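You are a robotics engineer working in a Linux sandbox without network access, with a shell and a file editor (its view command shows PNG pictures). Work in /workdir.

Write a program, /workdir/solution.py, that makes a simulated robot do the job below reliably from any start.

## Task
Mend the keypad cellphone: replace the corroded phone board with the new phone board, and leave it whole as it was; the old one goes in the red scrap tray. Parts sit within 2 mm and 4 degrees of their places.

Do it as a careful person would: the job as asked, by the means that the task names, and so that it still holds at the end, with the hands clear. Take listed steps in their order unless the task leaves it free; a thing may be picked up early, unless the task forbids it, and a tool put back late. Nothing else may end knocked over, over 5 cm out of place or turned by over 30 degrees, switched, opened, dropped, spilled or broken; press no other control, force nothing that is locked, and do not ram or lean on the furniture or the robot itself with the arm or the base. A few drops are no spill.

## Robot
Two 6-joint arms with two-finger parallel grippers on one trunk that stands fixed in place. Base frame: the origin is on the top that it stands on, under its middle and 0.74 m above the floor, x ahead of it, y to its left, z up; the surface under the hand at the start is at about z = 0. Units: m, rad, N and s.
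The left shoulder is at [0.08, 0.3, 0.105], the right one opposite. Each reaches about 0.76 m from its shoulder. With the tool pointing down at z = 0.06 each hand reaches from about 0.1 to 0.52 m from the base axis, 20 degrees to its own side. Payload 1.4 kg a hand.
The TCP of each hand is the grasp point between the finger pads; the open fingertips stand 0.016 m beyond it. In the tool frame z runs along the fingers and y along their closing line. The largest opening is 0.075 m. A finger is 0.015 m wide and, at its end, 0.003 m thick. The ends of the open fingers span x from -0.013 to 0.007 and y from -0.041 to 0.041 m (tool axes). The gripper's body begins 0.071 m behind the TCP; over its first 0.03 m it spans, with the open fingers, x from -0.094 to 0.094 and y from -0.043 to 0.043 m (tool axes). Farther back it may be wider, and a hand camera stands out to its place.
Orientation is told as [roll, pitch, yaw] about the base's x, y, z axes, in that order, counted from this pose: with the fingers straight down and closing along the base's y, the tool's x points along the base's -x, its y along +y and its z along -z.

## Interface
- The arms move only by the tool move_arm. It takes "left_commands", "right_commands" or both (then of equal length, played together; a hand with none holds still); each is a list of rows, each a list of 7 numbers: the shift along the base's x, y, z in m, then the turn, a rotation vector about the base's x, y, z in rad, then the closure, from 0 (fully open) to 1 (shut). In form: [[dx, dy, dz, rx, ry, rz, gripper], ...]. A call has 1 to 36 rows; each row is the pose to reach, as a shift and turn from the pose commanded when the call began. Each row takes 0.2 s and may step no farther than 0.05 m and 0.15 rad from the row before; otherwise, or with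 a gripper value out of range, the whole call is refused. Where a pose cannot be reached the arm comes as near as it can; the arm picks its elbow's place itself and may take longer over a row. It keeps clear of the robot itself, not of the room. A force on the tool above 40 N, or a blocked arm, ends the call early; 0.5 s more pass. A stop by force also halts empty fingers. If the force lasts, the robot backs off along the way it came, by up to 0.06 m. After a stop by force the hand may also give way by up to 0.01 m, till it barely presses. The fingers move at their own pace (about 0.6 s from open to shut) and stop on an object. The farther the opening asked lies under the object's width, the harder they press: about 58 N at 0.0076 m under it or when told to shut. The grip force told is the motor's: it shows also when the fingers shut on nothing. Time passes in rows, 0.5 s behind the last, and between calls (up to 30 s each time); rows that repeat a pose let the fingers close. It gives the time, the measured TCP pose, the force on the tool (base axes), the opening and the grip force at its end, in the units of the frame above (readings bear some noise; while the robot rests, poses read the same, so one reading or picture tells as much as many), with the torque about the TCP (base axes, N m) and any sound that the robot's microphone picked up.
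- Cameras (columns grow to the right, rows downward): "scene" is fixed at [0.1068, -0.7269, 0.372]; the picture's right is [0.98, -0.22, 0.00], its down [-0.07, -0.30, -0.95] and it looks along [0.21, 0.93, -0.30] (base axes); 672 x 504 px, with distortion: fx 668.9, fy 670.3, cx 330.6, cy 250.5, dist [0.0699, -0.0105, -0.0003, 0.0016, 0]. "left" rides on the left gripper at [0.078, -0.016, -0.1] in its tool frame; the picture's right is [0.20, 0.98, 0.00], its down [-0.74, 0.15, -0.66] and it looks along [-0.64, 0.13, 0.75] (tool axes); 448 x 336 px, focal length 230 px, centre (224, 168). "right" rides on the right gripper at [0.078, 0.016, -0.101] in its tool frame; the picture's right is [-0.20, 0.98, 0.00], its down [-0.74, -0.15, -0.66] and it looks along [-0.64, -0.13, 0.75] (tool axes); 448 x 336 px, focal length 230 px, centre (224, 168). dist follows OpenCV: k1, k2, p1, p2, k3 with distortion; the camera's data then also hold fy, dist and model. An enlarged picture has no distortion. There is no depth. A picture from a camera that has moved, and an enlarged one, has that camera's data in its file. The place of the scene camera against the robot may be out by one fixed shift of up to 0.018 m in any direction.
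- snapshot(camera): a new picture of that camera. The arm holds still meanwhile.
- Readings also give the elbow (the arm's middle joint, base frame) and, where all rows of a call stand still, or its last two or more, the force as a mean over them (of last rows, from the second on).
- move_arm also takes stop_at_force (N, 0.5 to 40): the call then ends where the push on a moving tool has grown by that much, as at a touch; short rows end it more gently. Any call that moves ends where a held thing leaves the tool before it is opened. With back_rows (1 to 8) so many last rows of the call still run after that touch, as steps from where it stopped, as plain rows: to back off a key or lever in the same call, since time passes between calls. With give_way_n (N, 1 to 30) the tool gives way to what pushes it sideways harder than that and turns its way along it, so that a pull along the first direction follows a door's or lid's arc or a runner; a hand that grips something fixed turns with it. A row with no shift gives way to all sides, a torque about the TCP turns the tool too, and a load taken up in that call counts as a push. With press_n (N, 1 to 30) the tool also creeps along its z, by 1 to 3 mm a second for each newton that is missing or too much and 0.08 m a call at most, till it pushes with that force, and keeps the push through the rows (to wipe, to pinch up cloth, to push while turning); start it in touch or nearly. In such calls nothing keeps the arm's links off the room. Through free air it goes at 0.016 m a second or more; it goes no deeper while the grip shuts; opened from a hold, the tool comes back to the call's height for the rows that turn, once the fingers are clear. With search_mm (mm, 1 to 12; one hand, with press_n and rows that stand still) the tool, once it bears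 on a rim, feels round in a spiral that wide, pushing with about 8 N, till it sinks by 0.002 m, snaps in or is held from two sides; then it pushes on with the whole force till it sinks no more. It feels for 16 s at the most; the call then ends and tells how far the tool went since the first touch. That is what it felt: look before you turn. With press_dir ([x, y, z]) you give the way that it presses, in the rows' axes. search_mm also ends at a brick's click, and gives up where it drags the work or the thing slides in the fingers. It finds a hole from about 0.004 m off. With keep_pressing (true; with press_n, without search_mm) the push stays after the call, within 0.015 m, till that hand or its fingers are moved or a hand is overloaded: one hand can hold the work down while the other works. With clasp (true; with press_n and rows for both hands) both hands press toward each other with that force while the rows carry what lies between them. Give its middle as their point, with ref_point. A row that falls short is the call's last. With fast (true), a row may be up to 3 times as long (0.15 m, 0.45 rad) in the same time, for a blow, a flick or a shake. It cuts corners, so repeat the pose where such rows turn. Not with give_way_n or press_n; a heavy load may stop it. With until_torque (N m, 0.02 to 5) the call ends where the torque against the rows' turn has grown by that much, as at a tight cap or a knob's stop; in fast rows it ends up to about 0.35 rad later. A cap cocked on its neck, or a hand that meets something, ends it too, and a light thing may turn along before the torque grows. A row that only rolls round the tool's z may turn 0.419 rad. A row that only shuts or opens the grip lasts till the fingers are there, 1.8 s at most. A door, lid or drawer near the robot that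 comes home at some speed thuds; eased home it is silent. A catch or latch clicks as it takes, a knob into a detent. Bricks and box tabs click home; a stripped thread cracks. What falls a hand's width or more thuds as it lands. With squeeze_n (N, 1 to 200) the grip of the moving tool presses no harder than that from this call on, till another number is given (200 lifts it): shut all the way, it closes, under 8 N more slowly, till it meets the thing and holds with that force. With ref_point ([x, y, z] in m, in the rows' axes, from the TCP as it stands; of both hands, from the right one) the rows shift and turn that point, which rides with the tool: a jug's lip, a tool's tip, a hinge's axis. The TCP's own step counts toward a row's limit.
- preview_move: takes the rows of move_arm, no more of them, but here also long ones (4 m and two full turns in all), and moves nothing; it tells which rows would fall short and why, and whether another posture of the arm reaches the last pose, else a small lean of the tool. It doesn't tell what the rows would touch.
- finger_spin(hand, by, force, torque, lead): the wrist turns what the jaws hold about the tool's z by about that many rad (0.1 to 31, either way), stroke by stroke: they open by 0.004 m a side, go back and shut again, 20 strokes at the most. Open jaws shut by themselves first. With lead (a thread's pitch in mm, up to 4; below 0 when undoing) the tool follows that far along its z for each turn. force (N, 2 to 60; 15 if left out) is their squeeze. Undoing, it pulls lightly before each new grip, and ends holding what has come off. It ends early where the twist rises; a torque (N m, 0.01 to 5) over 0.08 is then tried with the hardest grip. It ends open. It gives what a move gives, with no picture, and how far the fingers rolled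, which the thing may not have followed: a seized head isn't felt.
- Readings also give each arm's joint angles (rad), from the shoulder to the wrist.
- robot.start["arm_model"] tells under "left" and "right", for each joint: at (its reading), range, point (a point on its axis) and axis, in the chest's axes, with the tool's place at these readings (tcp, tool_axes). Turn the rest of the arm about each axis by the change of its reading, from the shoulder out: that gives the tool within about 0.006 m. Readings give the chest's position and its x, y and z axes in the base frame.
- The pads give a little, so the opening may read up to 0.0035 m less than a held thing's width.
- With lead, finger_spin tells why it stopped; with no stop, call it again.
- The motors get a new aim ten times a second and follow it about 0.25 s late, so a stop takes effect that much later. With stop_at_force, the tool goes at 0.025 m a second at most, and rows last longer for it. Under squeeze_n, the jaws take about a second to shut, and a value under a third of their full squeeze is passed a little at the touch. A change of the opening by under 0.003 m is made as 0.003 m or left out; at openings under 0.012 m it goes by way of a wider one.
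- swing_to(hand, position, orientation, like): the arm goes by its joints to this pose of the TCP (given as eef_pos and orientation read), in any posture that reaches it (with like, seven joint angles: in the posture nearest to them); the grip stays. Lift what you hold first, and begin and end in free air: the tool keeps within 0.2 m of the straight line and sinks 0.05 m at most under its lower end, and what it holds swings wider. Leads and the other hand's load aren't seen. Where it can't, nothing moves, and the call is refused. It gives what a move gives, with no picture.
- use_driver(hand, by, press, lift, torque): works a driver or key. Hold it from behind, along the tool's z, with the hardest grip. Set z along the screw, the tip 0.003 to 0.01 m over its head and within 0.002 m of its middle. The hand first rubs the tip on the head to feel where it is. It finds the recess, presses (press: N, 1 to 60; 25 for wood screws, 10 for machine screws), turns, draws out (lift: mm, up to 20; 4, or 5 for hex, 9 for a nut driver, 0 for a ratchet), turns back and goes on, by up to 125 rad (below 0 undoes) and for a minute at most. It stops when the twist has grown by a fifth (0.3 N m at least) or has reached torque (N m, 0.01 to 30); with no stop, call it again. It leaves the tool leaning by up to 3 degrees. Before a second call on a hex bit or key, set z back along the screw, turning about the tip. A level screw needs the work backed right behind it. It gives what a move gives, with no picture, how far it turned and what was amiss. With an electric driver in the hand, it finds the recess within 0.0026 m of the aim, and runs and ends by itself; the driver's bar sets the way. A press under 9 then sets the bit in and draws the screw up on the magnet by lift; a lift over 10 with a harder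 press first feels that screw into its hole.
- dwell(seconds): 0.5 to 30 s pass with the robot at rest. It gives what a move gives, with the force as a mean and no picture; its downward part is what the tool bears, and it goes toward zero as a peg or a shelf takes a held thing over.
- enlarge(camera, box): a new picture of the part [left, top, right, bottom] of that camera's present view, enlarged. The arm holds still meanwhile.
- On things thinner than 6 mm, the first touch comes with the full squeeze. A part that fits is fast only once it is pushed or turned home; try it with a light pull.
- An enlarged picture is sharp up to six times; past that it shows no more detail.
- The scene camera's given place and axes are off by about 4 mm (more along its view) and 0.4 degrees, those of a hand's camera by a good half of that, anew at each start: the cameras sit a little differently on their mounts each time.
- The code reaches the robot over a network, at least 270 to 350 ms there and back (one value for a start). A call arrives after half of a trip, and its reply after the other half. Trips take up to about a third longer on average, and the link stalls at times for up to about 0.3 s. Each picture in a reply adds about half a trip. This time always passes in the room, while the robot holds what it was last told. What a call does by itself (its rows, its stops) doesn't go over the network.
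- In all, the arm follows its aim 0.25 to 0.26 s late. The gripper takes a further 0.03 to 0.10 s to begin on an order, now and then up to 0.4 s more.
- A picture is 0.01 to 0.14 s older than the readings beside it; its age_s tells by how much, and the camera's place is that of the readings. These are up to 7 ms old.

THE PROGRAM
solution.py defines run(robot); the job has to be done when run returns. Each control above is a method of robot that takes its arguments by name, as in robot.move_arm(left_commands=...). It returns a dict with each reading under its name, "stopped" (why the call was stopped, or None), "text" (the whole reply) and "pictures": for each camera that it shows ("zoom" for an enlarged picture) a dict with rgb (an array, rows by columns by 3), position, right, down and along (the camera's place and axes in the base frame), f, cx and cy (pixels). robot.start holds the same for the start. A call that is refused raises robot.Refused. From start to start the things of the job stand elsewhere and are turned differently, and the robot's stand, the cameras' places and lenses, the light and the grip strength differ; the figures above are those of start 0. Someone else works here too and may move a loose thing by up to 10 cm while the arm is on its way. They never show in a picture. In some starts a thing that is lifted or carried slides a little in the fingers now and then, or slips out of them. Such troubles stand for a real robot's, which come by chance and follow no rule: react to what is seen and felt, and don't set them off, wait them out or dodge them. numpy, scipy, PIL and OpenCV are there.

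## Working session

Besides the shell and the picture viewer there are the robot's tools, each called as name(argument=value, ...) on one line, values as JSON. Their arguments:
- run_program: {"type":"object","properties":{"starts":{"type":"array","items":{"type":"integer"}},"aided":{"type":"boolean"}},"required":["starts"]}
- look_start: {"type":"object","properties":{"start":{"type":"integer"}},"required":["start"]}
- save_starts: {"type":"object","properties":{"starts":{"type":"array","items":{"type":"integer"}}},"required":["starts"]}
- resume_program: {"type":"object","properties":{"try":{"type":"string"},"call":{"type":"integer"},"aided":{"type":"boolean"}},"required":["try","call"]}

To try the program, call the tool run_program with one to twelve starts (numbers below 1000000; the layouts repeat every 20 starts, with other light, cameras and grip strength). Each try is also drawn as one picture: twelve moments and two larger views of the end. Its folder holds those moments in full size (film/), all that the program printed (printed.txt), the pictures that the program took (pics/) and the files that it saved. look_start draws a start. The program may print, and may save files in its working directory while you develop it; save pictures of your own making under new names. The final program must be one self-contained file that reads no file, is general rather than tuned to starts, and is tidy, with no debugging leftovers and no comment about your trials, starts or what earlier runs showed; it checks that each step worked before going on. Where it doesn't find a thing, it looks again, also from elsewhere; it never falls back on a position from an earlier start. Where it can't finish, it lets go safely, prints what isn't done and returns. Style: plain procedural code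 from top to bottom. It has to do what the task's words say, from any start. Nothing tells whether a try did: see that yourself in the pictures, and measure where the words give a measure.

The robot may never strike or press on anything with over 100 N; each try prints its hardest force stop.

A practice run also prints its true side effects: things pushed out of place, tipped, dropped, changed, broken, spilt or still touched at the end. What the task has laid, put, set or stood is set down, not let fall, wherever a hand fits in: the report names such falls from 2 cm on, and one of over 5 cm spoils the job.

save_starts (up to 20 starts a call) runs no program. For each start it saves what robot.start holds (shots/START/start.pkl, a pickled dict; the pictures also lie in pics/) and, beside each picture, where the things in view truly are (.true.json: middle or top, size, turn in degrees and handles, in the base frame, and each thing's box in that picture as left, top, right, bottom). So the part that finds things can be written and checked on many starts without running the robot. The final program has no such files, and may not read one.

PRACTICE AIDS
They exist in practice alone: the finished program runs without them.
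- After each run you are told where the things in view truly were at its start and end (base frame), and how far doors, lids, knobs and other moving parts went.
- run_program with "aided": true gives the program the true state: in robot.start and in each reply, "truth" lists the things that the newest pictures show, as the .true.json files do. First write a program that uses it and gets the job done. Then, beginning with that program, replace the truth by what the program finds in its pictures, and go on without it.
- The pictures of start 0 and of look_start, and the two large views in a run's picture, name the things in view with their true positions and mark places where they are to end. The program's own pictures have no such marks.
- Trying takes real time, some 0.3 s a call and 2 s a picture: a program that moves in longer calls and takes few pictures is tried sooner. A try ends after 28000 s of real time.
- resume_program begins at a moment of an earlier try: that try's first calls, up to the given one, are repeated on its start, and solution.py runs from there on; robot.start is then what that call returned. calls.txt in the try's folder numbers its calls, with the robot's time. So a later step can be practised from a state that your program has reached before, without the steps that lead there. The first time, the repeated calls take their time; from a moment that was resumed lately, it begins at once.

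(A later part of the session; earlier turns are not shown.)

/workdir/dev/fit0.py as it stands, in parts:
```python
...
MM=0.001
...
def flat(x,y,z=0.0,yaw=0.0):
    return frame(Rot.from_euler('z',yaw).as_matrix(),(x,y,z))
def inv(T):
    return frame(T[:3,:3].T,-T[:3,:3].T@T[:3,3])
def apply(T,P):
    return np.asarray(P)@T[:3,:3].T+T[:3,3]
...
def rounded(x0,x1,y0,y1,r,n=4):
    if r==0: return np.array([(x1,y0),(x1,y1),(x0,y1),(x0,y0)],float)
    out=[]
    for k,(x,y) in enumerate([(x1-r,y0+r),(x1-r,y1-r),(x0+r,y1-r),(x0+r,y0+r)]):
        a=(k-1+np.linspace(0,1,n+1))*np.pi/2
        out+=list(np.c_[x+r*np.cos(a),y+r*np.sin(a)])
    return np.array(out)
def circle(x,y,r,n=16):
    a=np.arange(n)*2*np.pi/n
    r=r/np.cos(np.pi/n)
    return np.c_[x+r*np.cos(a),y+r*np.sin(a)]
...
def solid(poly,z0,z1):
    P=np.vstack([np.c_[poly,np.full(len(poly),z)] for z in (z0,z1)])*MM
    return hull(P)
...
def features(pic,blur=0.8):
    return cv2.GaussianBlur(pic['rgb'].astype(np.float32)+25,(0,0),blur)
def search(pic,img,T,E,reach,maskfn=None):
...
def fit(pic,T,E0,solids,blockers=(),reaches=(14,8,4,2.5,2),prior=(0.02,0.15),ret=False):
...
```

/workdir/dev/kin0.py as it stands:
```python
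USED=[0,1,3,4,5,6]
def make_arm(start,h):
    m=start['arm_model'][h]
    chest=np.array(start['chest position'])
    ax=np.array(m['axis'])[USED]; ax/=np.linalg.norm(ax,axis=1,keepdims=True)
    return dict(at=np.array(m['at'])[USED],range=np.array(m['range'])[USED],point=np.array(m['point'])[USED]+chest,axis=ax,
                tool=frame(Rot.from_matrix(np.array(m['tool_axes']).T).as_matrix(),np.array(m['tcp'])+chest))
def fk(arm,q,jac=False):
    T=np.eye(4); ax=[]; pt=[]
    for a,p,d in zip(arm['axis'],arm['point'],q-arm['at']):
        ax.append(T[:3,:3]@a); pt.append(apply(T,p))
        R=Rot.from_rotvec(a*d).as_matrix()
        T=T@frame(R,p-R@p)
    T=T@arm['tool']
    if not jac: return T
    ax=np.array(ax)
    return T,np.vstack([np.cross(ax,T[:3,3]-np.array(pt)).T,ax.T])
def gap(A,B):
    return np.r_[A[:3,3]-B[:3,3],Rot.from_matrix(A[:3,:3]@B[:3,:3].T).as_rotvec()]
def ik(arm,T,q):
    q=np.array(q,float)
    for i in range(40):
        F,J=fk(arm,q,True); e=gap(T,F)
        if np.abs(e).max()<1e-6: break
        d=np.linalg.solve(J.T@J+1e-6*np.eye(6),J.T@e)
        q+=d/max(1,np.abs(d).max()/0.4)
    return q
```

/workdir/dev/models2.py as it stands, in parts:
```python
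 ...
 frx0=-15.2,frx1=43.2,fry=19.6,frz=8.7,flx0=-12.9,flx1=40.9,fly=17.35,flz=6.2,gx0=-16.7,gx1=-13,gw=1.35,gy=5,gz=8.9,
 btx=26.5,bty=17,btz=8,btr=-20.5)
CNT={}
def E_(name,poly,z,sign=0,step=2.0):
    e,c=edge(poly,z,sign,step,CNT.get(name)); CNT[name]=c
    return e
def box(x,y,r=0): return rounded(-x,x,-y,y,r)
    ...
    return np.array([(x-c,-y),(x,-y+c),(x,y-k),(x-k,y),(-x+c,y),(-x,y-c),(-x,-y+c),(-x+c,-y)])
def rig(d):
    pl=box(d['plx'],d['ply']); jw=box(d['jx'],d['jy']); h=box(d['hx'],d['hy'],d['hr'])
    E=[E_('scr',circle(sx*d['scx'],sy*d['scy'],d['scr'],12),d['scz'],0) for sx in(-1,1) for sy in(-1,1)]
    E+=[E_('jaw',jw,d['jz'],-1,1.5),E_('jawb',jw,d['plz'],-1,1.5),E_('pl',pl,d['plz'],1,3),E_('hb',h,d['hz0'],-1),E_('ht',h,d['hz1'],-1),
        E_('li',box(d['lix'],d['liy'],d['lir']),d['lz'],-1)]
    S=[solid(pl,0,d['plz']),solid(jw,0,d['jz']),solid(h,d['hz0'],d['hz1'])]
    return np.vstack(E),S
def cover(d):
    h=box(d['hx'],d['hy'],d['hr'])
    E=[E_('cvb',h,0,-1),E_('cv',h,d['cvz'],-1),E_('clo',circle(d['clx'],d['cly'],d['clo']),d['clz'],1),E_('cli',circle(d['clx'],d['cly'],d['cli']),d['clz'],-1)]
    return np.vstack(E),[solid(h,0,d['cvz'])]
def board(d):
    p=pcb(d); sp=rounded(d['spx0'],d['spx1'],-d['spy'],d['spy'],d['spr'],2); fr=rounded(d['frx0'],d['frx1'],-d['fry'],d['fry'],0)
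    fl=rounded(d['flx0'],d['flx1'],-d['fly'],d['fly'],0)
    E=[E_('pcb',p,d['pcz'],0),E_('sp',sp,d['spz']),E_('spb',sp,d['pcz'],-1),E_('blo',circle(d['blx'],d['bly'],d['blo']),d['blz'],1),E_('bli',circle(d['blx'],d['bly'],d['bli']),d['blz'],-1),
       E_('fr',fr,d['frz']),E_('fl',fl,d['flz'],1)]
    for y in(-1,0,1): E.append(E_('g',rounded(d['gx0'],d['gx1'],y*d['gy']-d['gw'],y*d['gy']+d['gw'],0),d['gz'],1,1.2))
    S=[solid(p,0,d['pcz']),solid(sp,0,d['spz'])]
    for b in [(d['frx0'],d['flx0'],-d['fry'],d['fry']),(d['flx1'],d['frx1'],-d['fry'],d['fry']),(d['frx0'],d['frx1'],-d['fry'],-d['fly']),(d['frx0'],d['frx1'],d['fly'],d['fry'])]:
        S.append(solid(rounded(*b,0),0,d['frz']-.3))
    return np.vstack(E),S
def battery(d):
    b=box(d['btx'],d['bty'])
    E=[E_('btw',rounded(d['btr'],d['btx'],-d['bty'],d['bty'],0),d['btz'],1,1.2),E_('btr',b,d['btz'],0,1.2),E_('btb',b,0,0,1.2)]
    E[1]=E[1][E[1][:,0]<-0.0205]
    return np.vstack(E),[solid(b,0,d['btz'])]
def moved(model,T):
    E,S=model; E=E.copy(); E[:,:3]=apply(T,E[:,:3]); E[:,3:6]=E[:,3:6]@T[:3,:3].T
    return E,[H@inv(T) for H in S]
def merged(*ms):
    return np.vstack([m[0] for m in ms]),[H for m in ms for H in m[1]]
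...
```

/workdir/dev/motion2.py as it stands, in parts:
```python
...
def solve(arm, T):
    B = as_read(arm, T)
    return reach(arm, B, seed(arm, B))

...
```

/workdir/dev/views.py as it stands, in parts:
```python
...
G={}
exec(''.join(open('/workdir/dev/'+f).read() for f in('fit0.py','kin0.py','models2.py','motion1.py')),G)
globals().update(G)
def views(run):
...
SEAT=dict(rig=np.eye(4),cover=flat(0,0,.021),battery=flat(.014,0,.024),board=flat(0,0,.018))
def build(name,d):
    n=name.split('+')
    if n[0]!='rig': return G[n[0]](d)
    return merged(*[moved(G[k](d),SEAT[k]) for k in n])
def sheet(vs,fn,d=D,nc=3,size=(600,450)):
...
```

View /workdir/pics/a.png

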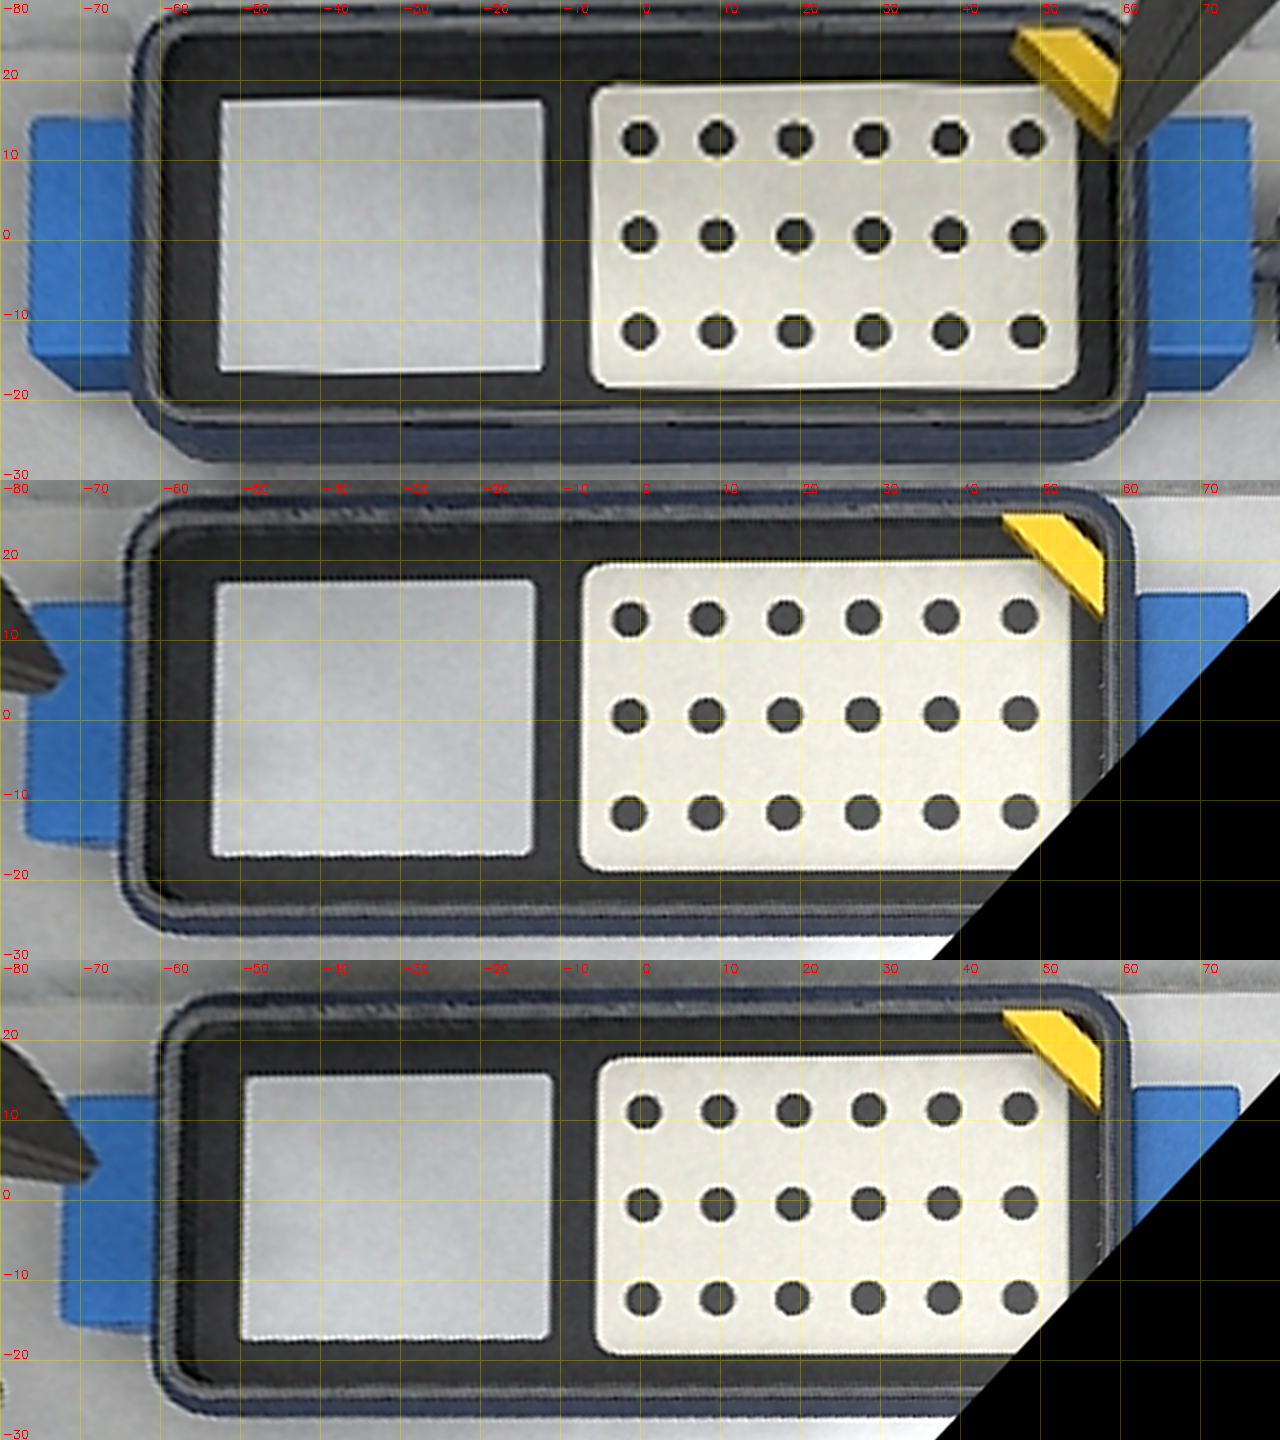

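```bash
cd /workdir/dev; python - <<'E'
s=open('models2.py').read()
s=s.replace(" btx=26.5,"," dx0=-52,dx1=-12,dy=17,dz=18.6,kx0=-6,kx1=54,ky=19,kz=18.8,keya=46,keyb=53,keyz=23.5,jzb=6,jxb=76,jyb=15,cvx=62,cvy=27,sbat=24,sbx=14,sboard=18,scov=21,rcx=26.5,rcy=17,rcz=8,btb=0,\n btx=26.5,")
a=s.index('def rig(d):'); b=s.index('def cover(d)')
s=s[:a]+'''def rig(d):
    pl=box(d['plx'],d['ply']); jw=box(d['jx'],d['jy']); h=box(d['hx'],d['hy'],d['hr'])
    E=[E_('scr',circle(sx*d['scx'],sy*d['scy'],d['scr'],12),d['scz'],0) for sx in(-1,1) for sy in(-1,1)]
    key=np.array([(d['keya'],d['liy']),(d['lix'],d['liy']-d['lix']+d['keya']),(d['lix'],d['liy']-d['lix']+d['keyb']),(d['keyb'],d['liy'])])
    J=[E_('jaw',jw,d['jz'],-1,1.5),E_('jawb',box(d['jxb'],d['jyb']),d['jzb'],-1,1.5)]
    if 'jm' not in CNT: CNT['jm']=[np.abs(j[:,0])>0.063 for j in J]
    E+=[j[m] for j,m in zip(J,CNT['jm'])]+[E_('pl',pl,d['plz'],1,6),E_('hb',h,d['hz0'],-1),E_('ht',h,d['hz1'],-1),
        E_('li',box(d['lix'],d['liy'],d['lir']),d['lz'],-1),E_('key',key,d['keyz'],1,1.5),
        E_('dis',rounded(d['dx0'],d['dx1'],-d['dy'],d['dy'],0),d['dz'],1),E_('kp',rounded(d['kx0'],d['kx1'],-d['ky'],d['ky'],3,2),d['kz'],1)]
    S=[solid(box(d['jx']-.3,d['jy']-.3),0,d['jz']-.3),solid(h,d['hz0'],17.5)]
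    return np.vstack(E),S
'''+s[b:]
s=s.replace("E_('cv',h,d['cvz'],-1)","E_('cv',box(d['cvx'],d['cvy'],d['hr']),d['cvz'],-1)").replace("return np.vstack(E),[solid(h,0,d['cvz'])]","return np.vstack(E),[solid(box(min(d['cvx'],62),min(d['cvy'],27),d['hr']),0,d['cvz'])]")
a=s.index('def battery(d):'); b=s.index('def moved(')
s=s[:a]+'''def battery(d):
    b=box(d['btx'],d['bty'])
    E=[E_('btw',rounded(d['btr'],d['btx'],-d['bty'],d['bty'],0),d['btz'],1,1.2),E_('btr',box(d['rcx'],d['rcy']),d['rcz'],0,1.2),E_('btb',b,d['btb'],0,1.2)]
    if 'bm' not in CNT: CNT['bm']=E[1][:,0]<-0.0205
    E[1]=E[1][CNT['bm']]
    return np.vstack(E),[solid(box(d['btx']-.1,d['bty']-.1),0,d['btz']-.1)]
'''+s[b:]
s=s.replace("S=[solid(p,0,d['pcz']),","S=[solid(p,0,d['pcz']),")
open('models2.py','w').write(s)
s=open('views.py').read()
s=s.replace("    return merged(*[moved(G[k](d),SEAT[k]) for k in n])","""    SEAT=dict(rig=np.eye(4),cover=flat(0,0,d['scov']*MM),battery=flat(d['sbx']*MM,0,d['sbat']*MM),board=flat(0,0,d['sboard']*MM))
    return merged(*[moved(G[k](d),SEAT[k]) for k in n])""")
open('views.py','w').write(s)
E
cat > ba2.py <<'E'
from views import *
def bundle2(vs,D,free,rounds=5,lam=1.0):
    D=dict(D); D0=dict(D)
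    for rd in range(rounds):
        M={}
        for name in {v['name'] for v in vs}:
            E,S=build(name,D); dE=[]
            for k in free:
                d=dict(D); d[k]+=.01; dE.append((build(name,d)[0][:,:3]-E[:,:3])/.01)
            M[name]=E,S,np.array(dE)
        H=np.eye(len(free))*lam; g=-lam*np.array([D[k]-D0[k] for k in free]); tot=[]; 
        for v in vs:
            E,S,dE=M[v['name']]
            r=fit(v['p'],v['T'],E,S,v['bl'],reaches=(4,2.5) if rd<2 else (2.5,),ret=True,prior=(.004,.02)); v['T']=T=r['T']; v['share']=r['share']
            idx=r['idx']; reach=3.5 if rd<2 else 2.0; sig=1.5 if rd<2 else .7
            u,n,pos,st=search(v['p'],features(v['p']),T,E[idx],reach)
            sc=st*np.exp(-.5*(pos/sig)**2); k=sc.argmax(1); i=np.arange(len(idx)); w=sc[i,k]; res=pos[i,k]
            Pc=apply(T,E[idx,:3]); gc=v['p']['f']/Pc[:,2:]*np.c_[n,-(n*Pc[:,:2]).sum(1)/Pc[:,2]]; go=gc@T[:3,:3]
            Jp=np.c_[go,np.cross(E[idx,:3],go)]; Jd=np.einsum('kij,ij->ik',dE[:,idx],go)
            A=(Jp.T*w)@Jp; B=(Jp.T*w)@Jd; Ai=np.linalg.inv(A+np.eye(6)*1e-3)
            H+=(Jd.T*w)@Jd-B.T@Ai@B; g+=(Jd.T*w)@res-B.T@Ai@((Jp.T*w)@res); tot.append(r['share'])
        dx=np.linalg.solve(H,g)*1.3
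        for k,x in zip(free,dx): D[k]+=float(np.clip(x,-.6,.6))
        print(rd,np.mean(tot).round(3),{k:round(D[k],2) for k in free},flush=True)
    print('sd',dict(zip(free,np.sqrt(np.diag(np.linalg.inv(H))).round(2).tolist())))
    return D
if __name__=='__main__':
    vs=[]
    for run in('013_start4','013_start15'): vs+=[v for v in views(run) if not v['held'] and len(v['bl'])==1]
    vs=[v for v in vs if not (v['name']=='rig+board' and 0)]
    vs+=[v for v in views('012_start18') if not v['held'] and len(v['bl'])==1 and (int(v['file'])<145 or '+' not in v['name'])]
    print(len(vs))
    fixed='hx hy hr lox loy lor lir sboard sbat scov spr btb'.split()
    D1=bundle2(vs,D,[k for k in D if k not in fixed],8)
    pickle.dump((D1,[v['T'] for v in vs]),open('ba2.pkl','wb'))
    sheet([v for v in vs if v['run']=='013_start15' and v['file'] in('028','317','584','837')],'/workdir/pics/a.png',D1,2,(896,672))
E
time python ba2.py
```

```text
84
0 0.749 {'plx': 102.34, 'ply': 32.22, 'plz': 5.4, 'scx': 95.44, 'scy': 22.96, 'scr': 2.35, 'scz': 6.0, 'jx': 76.01, 'jy': 15.09, 'jz': 17.4, 'hz0': 14.6, 'hz1': 20.4, 'lz': 22.9, 'lix': 58.06, 'liy': 23.47, 'cvz': 13.58, 'clx': -41.67, 'cly': 9.1, 'clo': 5.47, 'cli': 3.6, 'clz': 14.21, 'pcx': 57.04, 'pcy': 22.32, 'pcc': 5.04, 'pck': 11.83, 'pcz': 1.48, 'spx0': -50.8, 'spx1': -20.93, 'spy': 18.99, 'spz': 12.9, 'blx': -41.81, 'bly': 8.93, 'blo': 3.94, 'bli': 2.43, 'blz': 13.52, 'frx0': -15.06, 'frx1': 43.0, 'fry': 19.61, 'frz': 8.69, 'flx0': -12.75, 'flx1': 40.43, 'fly': 17.14, 'flz': 6.59, 'gx0': -16.57, 'gx1': -13.34, 'gw': 1.34, 'gy': 4.97, 'gz': 8.89, 'dx0': -51.79, 'dx1': -11.88, 'dy': 17.08, 'dz': 18.62, 'kx0': -6.02, 'kx1': 53.91, 'ky': 19.06, 'kz': 18.34, 'keya': 45.41, 'keyb': 52.77, 'keyz': 22.9, 'jzb': 6.6, 'jxb': 75.76, 'jyb':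 14.86, 'cvx': 61.93, 'cvy': 26.81, 'sbx': 14.02, 'rcx': 26.47, 'rcy': 17.14, 'rcz': 8.2, 'btx': 26.25, 'bty': 17.04, 'btz': 7.89, 'btr': -19.9}
1 0.781 {'plx': 102.09, 'ply': 32.13, 'plz': 5.4, 'scx': 95.26, 'scy': 22.81, 'scr': 2.22, 'scz': 6.08, 'jx': 75.94, 'jy': 15.11, 'jz': 17.49, 'hz0': 15.2, 'hz1': 20.44, 'lz': 22.75, 'lix': 57.9, 'liy': 23.4, 'cvz': 13.96, 'clx': -41.45, 'cly': 9.05, 'clo': 5.45, 'cli': 3.59, 'clz': 14.81, 'pcx': 56.87, 'pcy': 22.25, 'pcc': 5.04, 'pck': 11.71, 'pcz': 1.9, 'spx0': -50.63, 'spx1': -20.82, 'spy': 18.94, 'spz': 13.26, 'blx': -41.66, 'bly': 8.9, 'blo': 3.94, 'bli': 2.44, 'blz': 13.9, 'frx0': -14.97, 'frx1': 42.89, 'fry': 19.56, 'frz': 9.04, 'flx0': -12.9, 'flx1': 40.38, 'fly': 17.12, 'flz': 6.83, 'gx0': -16.49, 'gx1': -13.24, 'gw': 1.33, 'gy': 4.96, 'gz': 9.23, 'dx0': -51.69, 'dx1': -11.86, 'dy': 17.02, 'dz': 18.74, 'kx0': -5.99, 'kx1': 53.77, 'ky': 19.01, 'kz': 18.59, 'keya': 45.29, 'keyb': 52.62, 'keyz': 22.3, 'jzb': 7.2, 'jxb': 75.5, 'jyb': 14.83, 'cvx': 61.79, 'cvy': 26.76, 'sbx': 14.06, 'rcx': 26.42, 'rcy': 17.07, 'rcz': 8.45, 'btx': 26.12, 'bty': 16.98, 'btz': 8.23, 'btr': -19.3}
2 0.798 {'plx': 102.07, 'ply': 32.16, 'plz': 5.56, 'scx': 95.26, 'scy': 22.72, 'scr': 2.25, 'scz': 6.31, 'jx': 75.99, 'jy': 15.05, 'jz': 17.76, 'hz0': 15.42, 'hz1': 20.7, 'lz': 22.76, 'lix': 57.9, 'liy': 23.42, 'cvz': 14.15, 'clx': -41.36, 'cly': 9.08, 'clo': 5.46, 'cli': 3.6, 'clz': 14.91, 'pcx': 56.85, 'pcy': 22.22, 'pcc': 4.98, 'pck': 11.53, 'pcz': 2.11, 'spx0': -50.64, 'spx1': -20.75, 'spy': 18.96, 'spz': 13.24, 'blx': -41.64, 'bly': 8.9, 'blo': 3.94, 'bli': 2.44, 'blz': 13.95, 'frx0': -14.92, 'frx1': 42.96, 'fry': 19.58, 'frz': 9.23, 'flx0': -12.82, 'flx1': 40.51, 'fly': 17.15, 'flz': 6.92, 'gx0': -16.42, 'gx1': -13.11, 'gw': 1.33, 'gy': 4.97, 'gz':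 9.25, 'dx0': -51.72, 'dx1': -11.84, 'dy': 17.04, 'dz': 18.69, 'kx0': -5.99, 'kx1': 53.96, 'ky': 19.04, 'kz': 18.61, 'keya': 45.25, 'keyb': 52.61, 'keyz': 22.38, 'jzb': 7.61, 'jxb': 75.47, 'jyb': 14.82, 'cvx': 61.78, 'cvy': 26.73, 'sbx': 14.15, 'rcx': 26.43, 'rcy': 17.08, 'rcz': 8.52, 'btx': 26.1, 'bty': 16.99, 'btz': 8.35, 'btr': -19.32}
3 0.801 {'plx': 102.05, 'ply': 32.17, 'plz': 5.74, 'scx': 95.27, 'scy': 22.64, 'scr': 2.27, 'scz': 6.51, 'jx': 76.02, 'jy': 15.04, 'jz': 17.94, 'hz0': 15.57, 'hz1': 20.88, 'lz': 22.85, 'lix': 57.89, 'liy': 23.42, 'cvz': 14.45, 'clx': -41.31, 'cly': 9.07, 'clo': 5.44, 'cli': 3.61, 'clz': 15.19, 'pcx': 56.84, 'pcy': 22.2, 'pcc': 4.95, 'pck': 11.46, 'pcz': 2.29, 'spx0': -50.65, 'spx1': -20.73, 'spy': 18.97, 'spz': 13.35, 'blx': -41.65, 'bly': 8.9, 'blo': 3.94, 'bli': 2.44, 'blz': 14.08, 'frx0': -14.93, 'frx1': 42.98, 'fry': 19.58, 'frz': 9.39, 'flx0': -12.81, 'flx1': 40.55, 'fly': 17.15, 'flz': 7.06, 'gx0': -16.42, 'gx1': -13.09, 'gw': 1.33, 'gy': 4.97, 'gz': 9.37, 'dx0': -51.74, 'dx1': -11.85, 'dy': 17.05, 'dz': 18.86, 'kx0': -5.98, 'kx1': 54.01, 'ky': 19.05, 'kz': 18.76, 'keya': 45.27, 'keyb': 52.62, 'keyz': 22.58, 'jzb': 7.74, 'jxb': 75.45, 'jyb': 14.82, 'cvx': 61.69, 'cvy': 26.69, 'sbx': 14.21, 'rcx': 26.48, 'rcy': 17.08, 'rcz': 8.65, 'btx': 26.09, 'bty': 17.0, 'btz': 8.49, 'btr': -19.38}
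4 0.807 {'plx': 102.14, 'ply': 32.18, 'plz': 5.77, 'scx': 95.3, 'scy': 22.6, 'scr': 2.29, 'scz': 6.57, 'jx': 76.04, 'jy': 15.03, 'jz': 18.01, 'hz0': 15.51, 'hz1': 20.96, 'lz': 22.83, 'lix': 57.92, 'liy': 23.42, 'cvz': 14.71, 'clx': -41.24, 'cly': 9.0, 'clo': 5.42, 'cli': 3.62, 'clz': 15.54, 'pcx': 56.86, 'pcy': 22.2, 'pcc': 4.95, 'pck': 11.44, 'pcz': 2.32, 'spx0': -50.68, 'spx1': -20.74, 'spy': 18.98, 'spz': 13.34, 'blx': -41.67, 'bly': 8.91, 'blo': 3.94, 'bli': 2.44, 'blz': 14.09, 'frx0': -14.95, 'frx1': 43.01, 'fry': 19.59, 'frz': 9.41, 'flx0': -12.81, 'flx1': 40.56, 'fly': 17.16, 'flz': 7.09, 'gx0': -16.42, 'gx1': -13.09, 'gw': 1.33, 'gy': 4.97, 'gz': 9.38, 'dx0': -51.79, 'dx1': -11.86, 'dy': 17.06, 'dz': 18.89, 'kx0': -6.0, 'kx1': 54.02, 'ky': 19.06, 'kz': 18.81, 'keya': 45.28, 'keyb': 52.64, 'keyz': 22.63, 'jzb': 8.03, 'jxb': 76.05, 'jyb': 14.86, 'cvx': 61.58, 'cvy': 26.6, 'sbx': 14.23, 'rcx': 26.51, 'rcy': 17.08, 'rcz': 8.65, 'btx': 26.1, 'bty': 17.01, 'btz': 8.5, 'btr': -19.4}
5 0.802 {'plx': 102.26, 'ply': 32.19, 'plz': 5.66, 'scx': 95.33, 'scy': 22.55, 'scr': 2.3, 'scz': 6.49, 'jx': 76.06, 'jy': 15.03, 'jz': 17.94, 'hz0': 15.28, 'hz1': 20.92, 'lz': 22.68, 'lix': 57.98, 'liy': 23.44, 'cvz': 14.76, 'clx': -41.22, 'cly': 9.0, 'clo': 5.42, 'cli': 3.61, 'clz': 15.48, 'pcx': 56.9, 'pcy': 22.21, 'pcc': 4.93, 'pck': 11.45, 'pcz': 2.21, 'spx0': -50.74, 'spx1': -20.77, 'spy': 19.0, 'spz': 13.21, 'blx': -41.73, 'bly': 8.92, 'blo': 3.95, 'bli': 2.44, 'blz': 13.95, 'frx0': -14.98, 'frx1': 43.03, 'fry': 19.61, 'frz': 9.28, 'flx0': -12.83, 'flx1': 40.58, 'fly': 17.17, 'flz': 6.97, 'gx0': -16.46, 'gx1': -13.12, 'gw': 1.33, 'gy': 4.98, 'gz': 9.25, 'dx0': -51.85, 'dx1': -11.89, 'dy': 17.08, 'dz': 18.78, 'kx0': -6.02, 'kx1': 54.05, 'ky': 19.08, 'kz': 18.7, 'keya': 45.31, 'keyb': 52.68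, 'keyz': 22.52, 'jzb': 8.06, 'jxb': 75.84, 'jyb': 14.88, 'cvx': 61.51, 'cvy': 26.55, 'sbx': 14.19, 'rcx': 26.51, 'rcy': 17.11, 'rcz': 8.52, 'btx': 26.17, 'bty': 17.03, 'btz': 8.37, 'btr': -19.39}
6 0.807 {'plx': 102.33, 'ply': 32.21, 'plz': 5.58, 'scx': 95.39, 'scy': 22.52, 'scr': 2.3, 'scz': 6.39, 'jx': 76.08, 'jy': 15.03, 'jz': 17.9, 'hz0': 15.09, 'hz1': 20.9, 'lz': 22.57, 'lix': 58.04, 'liy': 23.45, 'cvz': 14.8, 'clx': -41.22, 'cly': 9.02, 'clo': 5.42, 'cli': 3.62, 'clz': 15.42, 'pcx': 56.94, 'pcy': 22.23, 'pcc': 4.92, 'pck': 11.46, 'pcz': 2.12, 'spx0': -50.81, 'spx1': -20.81, 'spy': 19.01, 'spz': 13.12, 'blx': -41.79, 'bly': 8.92, 'blo': 3.95, 'bli': 2.44, 'blz': 13.87, 'frx0': -15.02, 'frx1': 43.05, 'fry': 19.63, 'frz': 9.2, 'flx0': -12.85, 'flx1': 40.6, 'fly': 17.19, 'flz': 6.91, 'gx0': -16.5, 'gx1': -13.16, 'gw': 1.33, 'gy': 4.98, 'gz': 9.17, 'dx0': -51.9, 'dx1': -11.91, 'dy': 17.09, 'dz': 18.72, 'kx0': -6.04, 'kx1': 54.08, 'ky': 19.1, 'kz': 18.64, 'keya': 45.35, 'keyb': 52.73, 'keyz': 22.44, 'jzb': 7.59, 'jxb': 75.72, 'jyb': 14.84, 'cvx': 61.45, 'cvy': 26.53, 'sbx': 14.17, 'rcx': 26.52, 'rcy': 17.12, 'rcz': 8.44, 'btx': 26.21, 'bty': 17.04, 'btz': 8.3, 'btr': -19.4}
7 0.809 {'plx': 102.36, 'ply': 32.22, 'plz': 5.53, 'scx': 95.43, 'scy': 22.5, 'scr': 2.3, 'scz': 6.32, 'jx': 76.1, 'jy': 15.03, 'jz': 17.89, 'hz0': 14.98, 'hz1': 20.91, 'lz': 22.51, 'lix': 58.09, 'liy': 23.46, 'cvz': 14.88, 'clx': -41.23, 'cly': 9.03, 'clo': 5.42, 'cli': 3.62, 'clz': 15.42, 'pcx': 56.98, 'pcy': 22.24, 'pcc': 4.9, 'pck': 11.46, 'pcz': 2.08, 'spx0': -50.86, 'spx1': -20.84, 'spy': 19.03, 'spz': 13.07, 'blx': -41.83, 'bly': 8.93, 'blo': 3.95, 'bli': 2.45, 'blz': 13.82, 'frx0': -15.05, 'frx1': 43.06, 'fry': 19.64, 'frz': 9.17, 'flx0': -12.87, 'flx1': 40.61, 'fly': 17.19, 'flz': 6.87, 'gx0':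 -16.53, 'gx1': -13.19, 'gw': 1.34, 'gy': 4.99, 'gz': 9.13, 'dx0': -51.92, 'dx1': -11.93, 'dy': 17.09, 'dz': 18.67, 'kx0': -6.05, 'kx1': 54.1, 'ky': 19.1, 'kz': 18.6, 'keya': 45.38, 'keyb': 52.76, 'keyz': 22.41, 'jzb': 7.4, 'jxb': 75.72, 'jyb': 14.81, 'cvx': 61.41, 'cvy': 26.51, 'sbx': 14.15, 'rcx': 26.53, 'rcy': 17.13, 'rcz': 8.4, 'btx': 26.24, 'bty': 17.05, 'btz': 8.26, 'btr': -19.41}
sd {'plx': 0.04, 'ply': 0.02, 'plz': 0.1, 'scx': 0.04, 'scy': 0.03, 'scr': 0.02, 'scz': 0.11, 'jx': 0.02, 'jy': 0.02, 'jz': 0.1, 'hz0': 0.11, 'hz1': 0.09, 'lz': 0.1, 'lix': 0.02, 'liy': 0.01, 'cvz': 0.11, 'clx': 0.05, 'cly': 0.04, 'clo': 0.03, 'cli': 0.03, 'clz': 0.13, 'pcx': 0.02, 'pcy': 0.01, 'pcc': 0.05, 'pck': 0.09, 'pcz': 0.1, 'spx0': 0.02, 'spx1': 0.03, 'spy': 0.02, 'spz': 0.1, 'blx': 0.03, 'bly': 0.02, 'blo': 0.02, 'bli': 0.02, 'blz': 0.11, 'frx0': 0.03, 'frx1': 0.05, 'fry': 0.01, 'frz': 0.1, 'flx0': 0.07, 'flx1': 0.05, 'fly': 0.02, 'flz': 0.11, 'gx0': 0.05, 'gx1': 0.07, 'gw': 0.02, 'gy': 0.03, 'gz': 0.11, 'dx0': 0.04, 'dx1': 0.05, 'dy': 0.03, 'dz': 0.11, 'kx0': 0.05, 'kx1': 0.06, 'ky': 0.02, 'kz': 0.11, 'keya': 0.07, 'keyb': 0.1, 'keyz': 0.11, 'jzb': 0.14, 'jxb': 0.03, 'jyb': 0.03, 'cvx': 0.04, 'cvy': 0.02, 'sbx': 0.04, 'rcx': 0.04, 'rcy': 0.03, 'rcz': 0.12, 'btx': 0.03, 'bty': 0.01, 'btz': 0.1, 'btr': 0.04}
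real	0m43.625s
user	0m53.628s
sys	0m0.187s
```

View /workdir/pics/a.png

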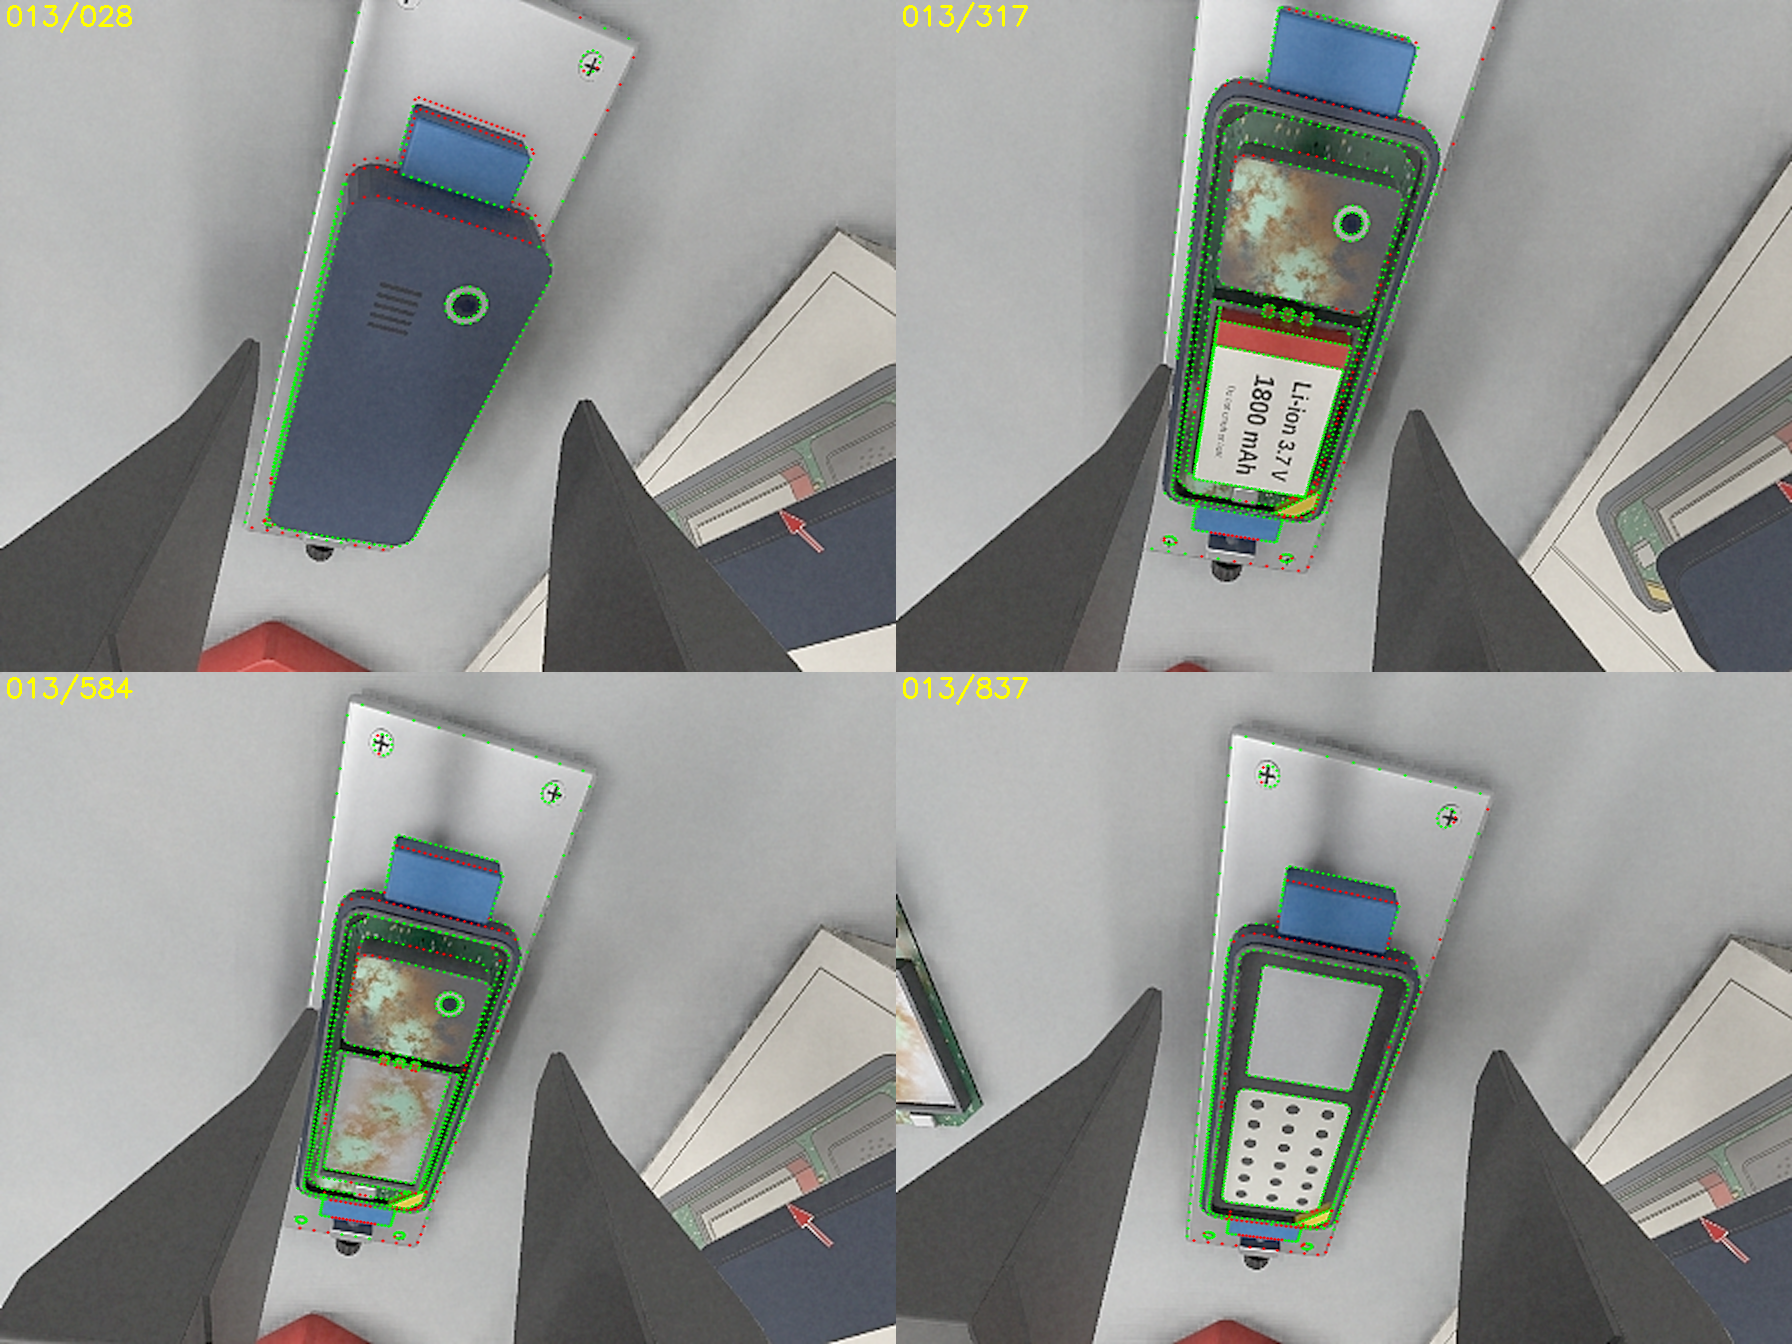

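```bash
cd /workdir; ls; ls dev; ls -d runs/* 2>/dev/null | tail -5; wc -l dev/*.py
```

```text
dev
pics
runs
shots
solution.py
start0
ba.py
ba1.pkl
ba2.pkl
ba2.py
e1.py
e10.py
e2.py
e3.py
e4.py
e5.py
e6.py
e7.py
e8.py
e9.py
finger.pkl
fit0.py
kin0.py
lib0.py
lib1.py
models0.py
models1.py
models2.py
mont.py
motion1.py
motion2.py
side.pkl
t1.py
t10.py
t11.py
t12.py
t2.py
t3.py
t4.py
t5.py
t6.py
t7.py
t8.py
t9.py
util.py
views.py
views1.pkl
runs/011_start18
runs/012_start18
runs/013_start15
runs/013_start4
runs/014_start4
   40 dev/ba.py
   36 dev/ba2.py
   25 dev/e1.py
   47 dev/e10.py
   29 dev/e2.py
   36 dev/e3.py
   17 dev/e4.py
   45 dev/e5.py
   16 dev/e6.py
   19 dev/e7.py
  116 dev/e8.py
  146 dev/e9.py
  122 dev/fit0.py
   27 dev/kin0.py
   68 dev/lib0.py
   16 dev/lib1.py
   53 dev/models0.py
   53 dev/models1.py
   68 dev/models2.py
   13 dev/mont.py
  164 dev/motion1.py
   60 dev/motion2.py
   21 dev/t1.py
   11 dev/t10.py
   14 dev/t11.py
    8 dev/t12.py
   18 dev/t2.py
   22 dev/t3.py
   14 dev/t4.py
   23 dev/t5.py
   17 dev/t6.py
   57 dev/t7.py
   12 dev/t8.py
   11 dev/t9.py
   42 dev/util.py
   36 dev/views.py
 1522 total
```

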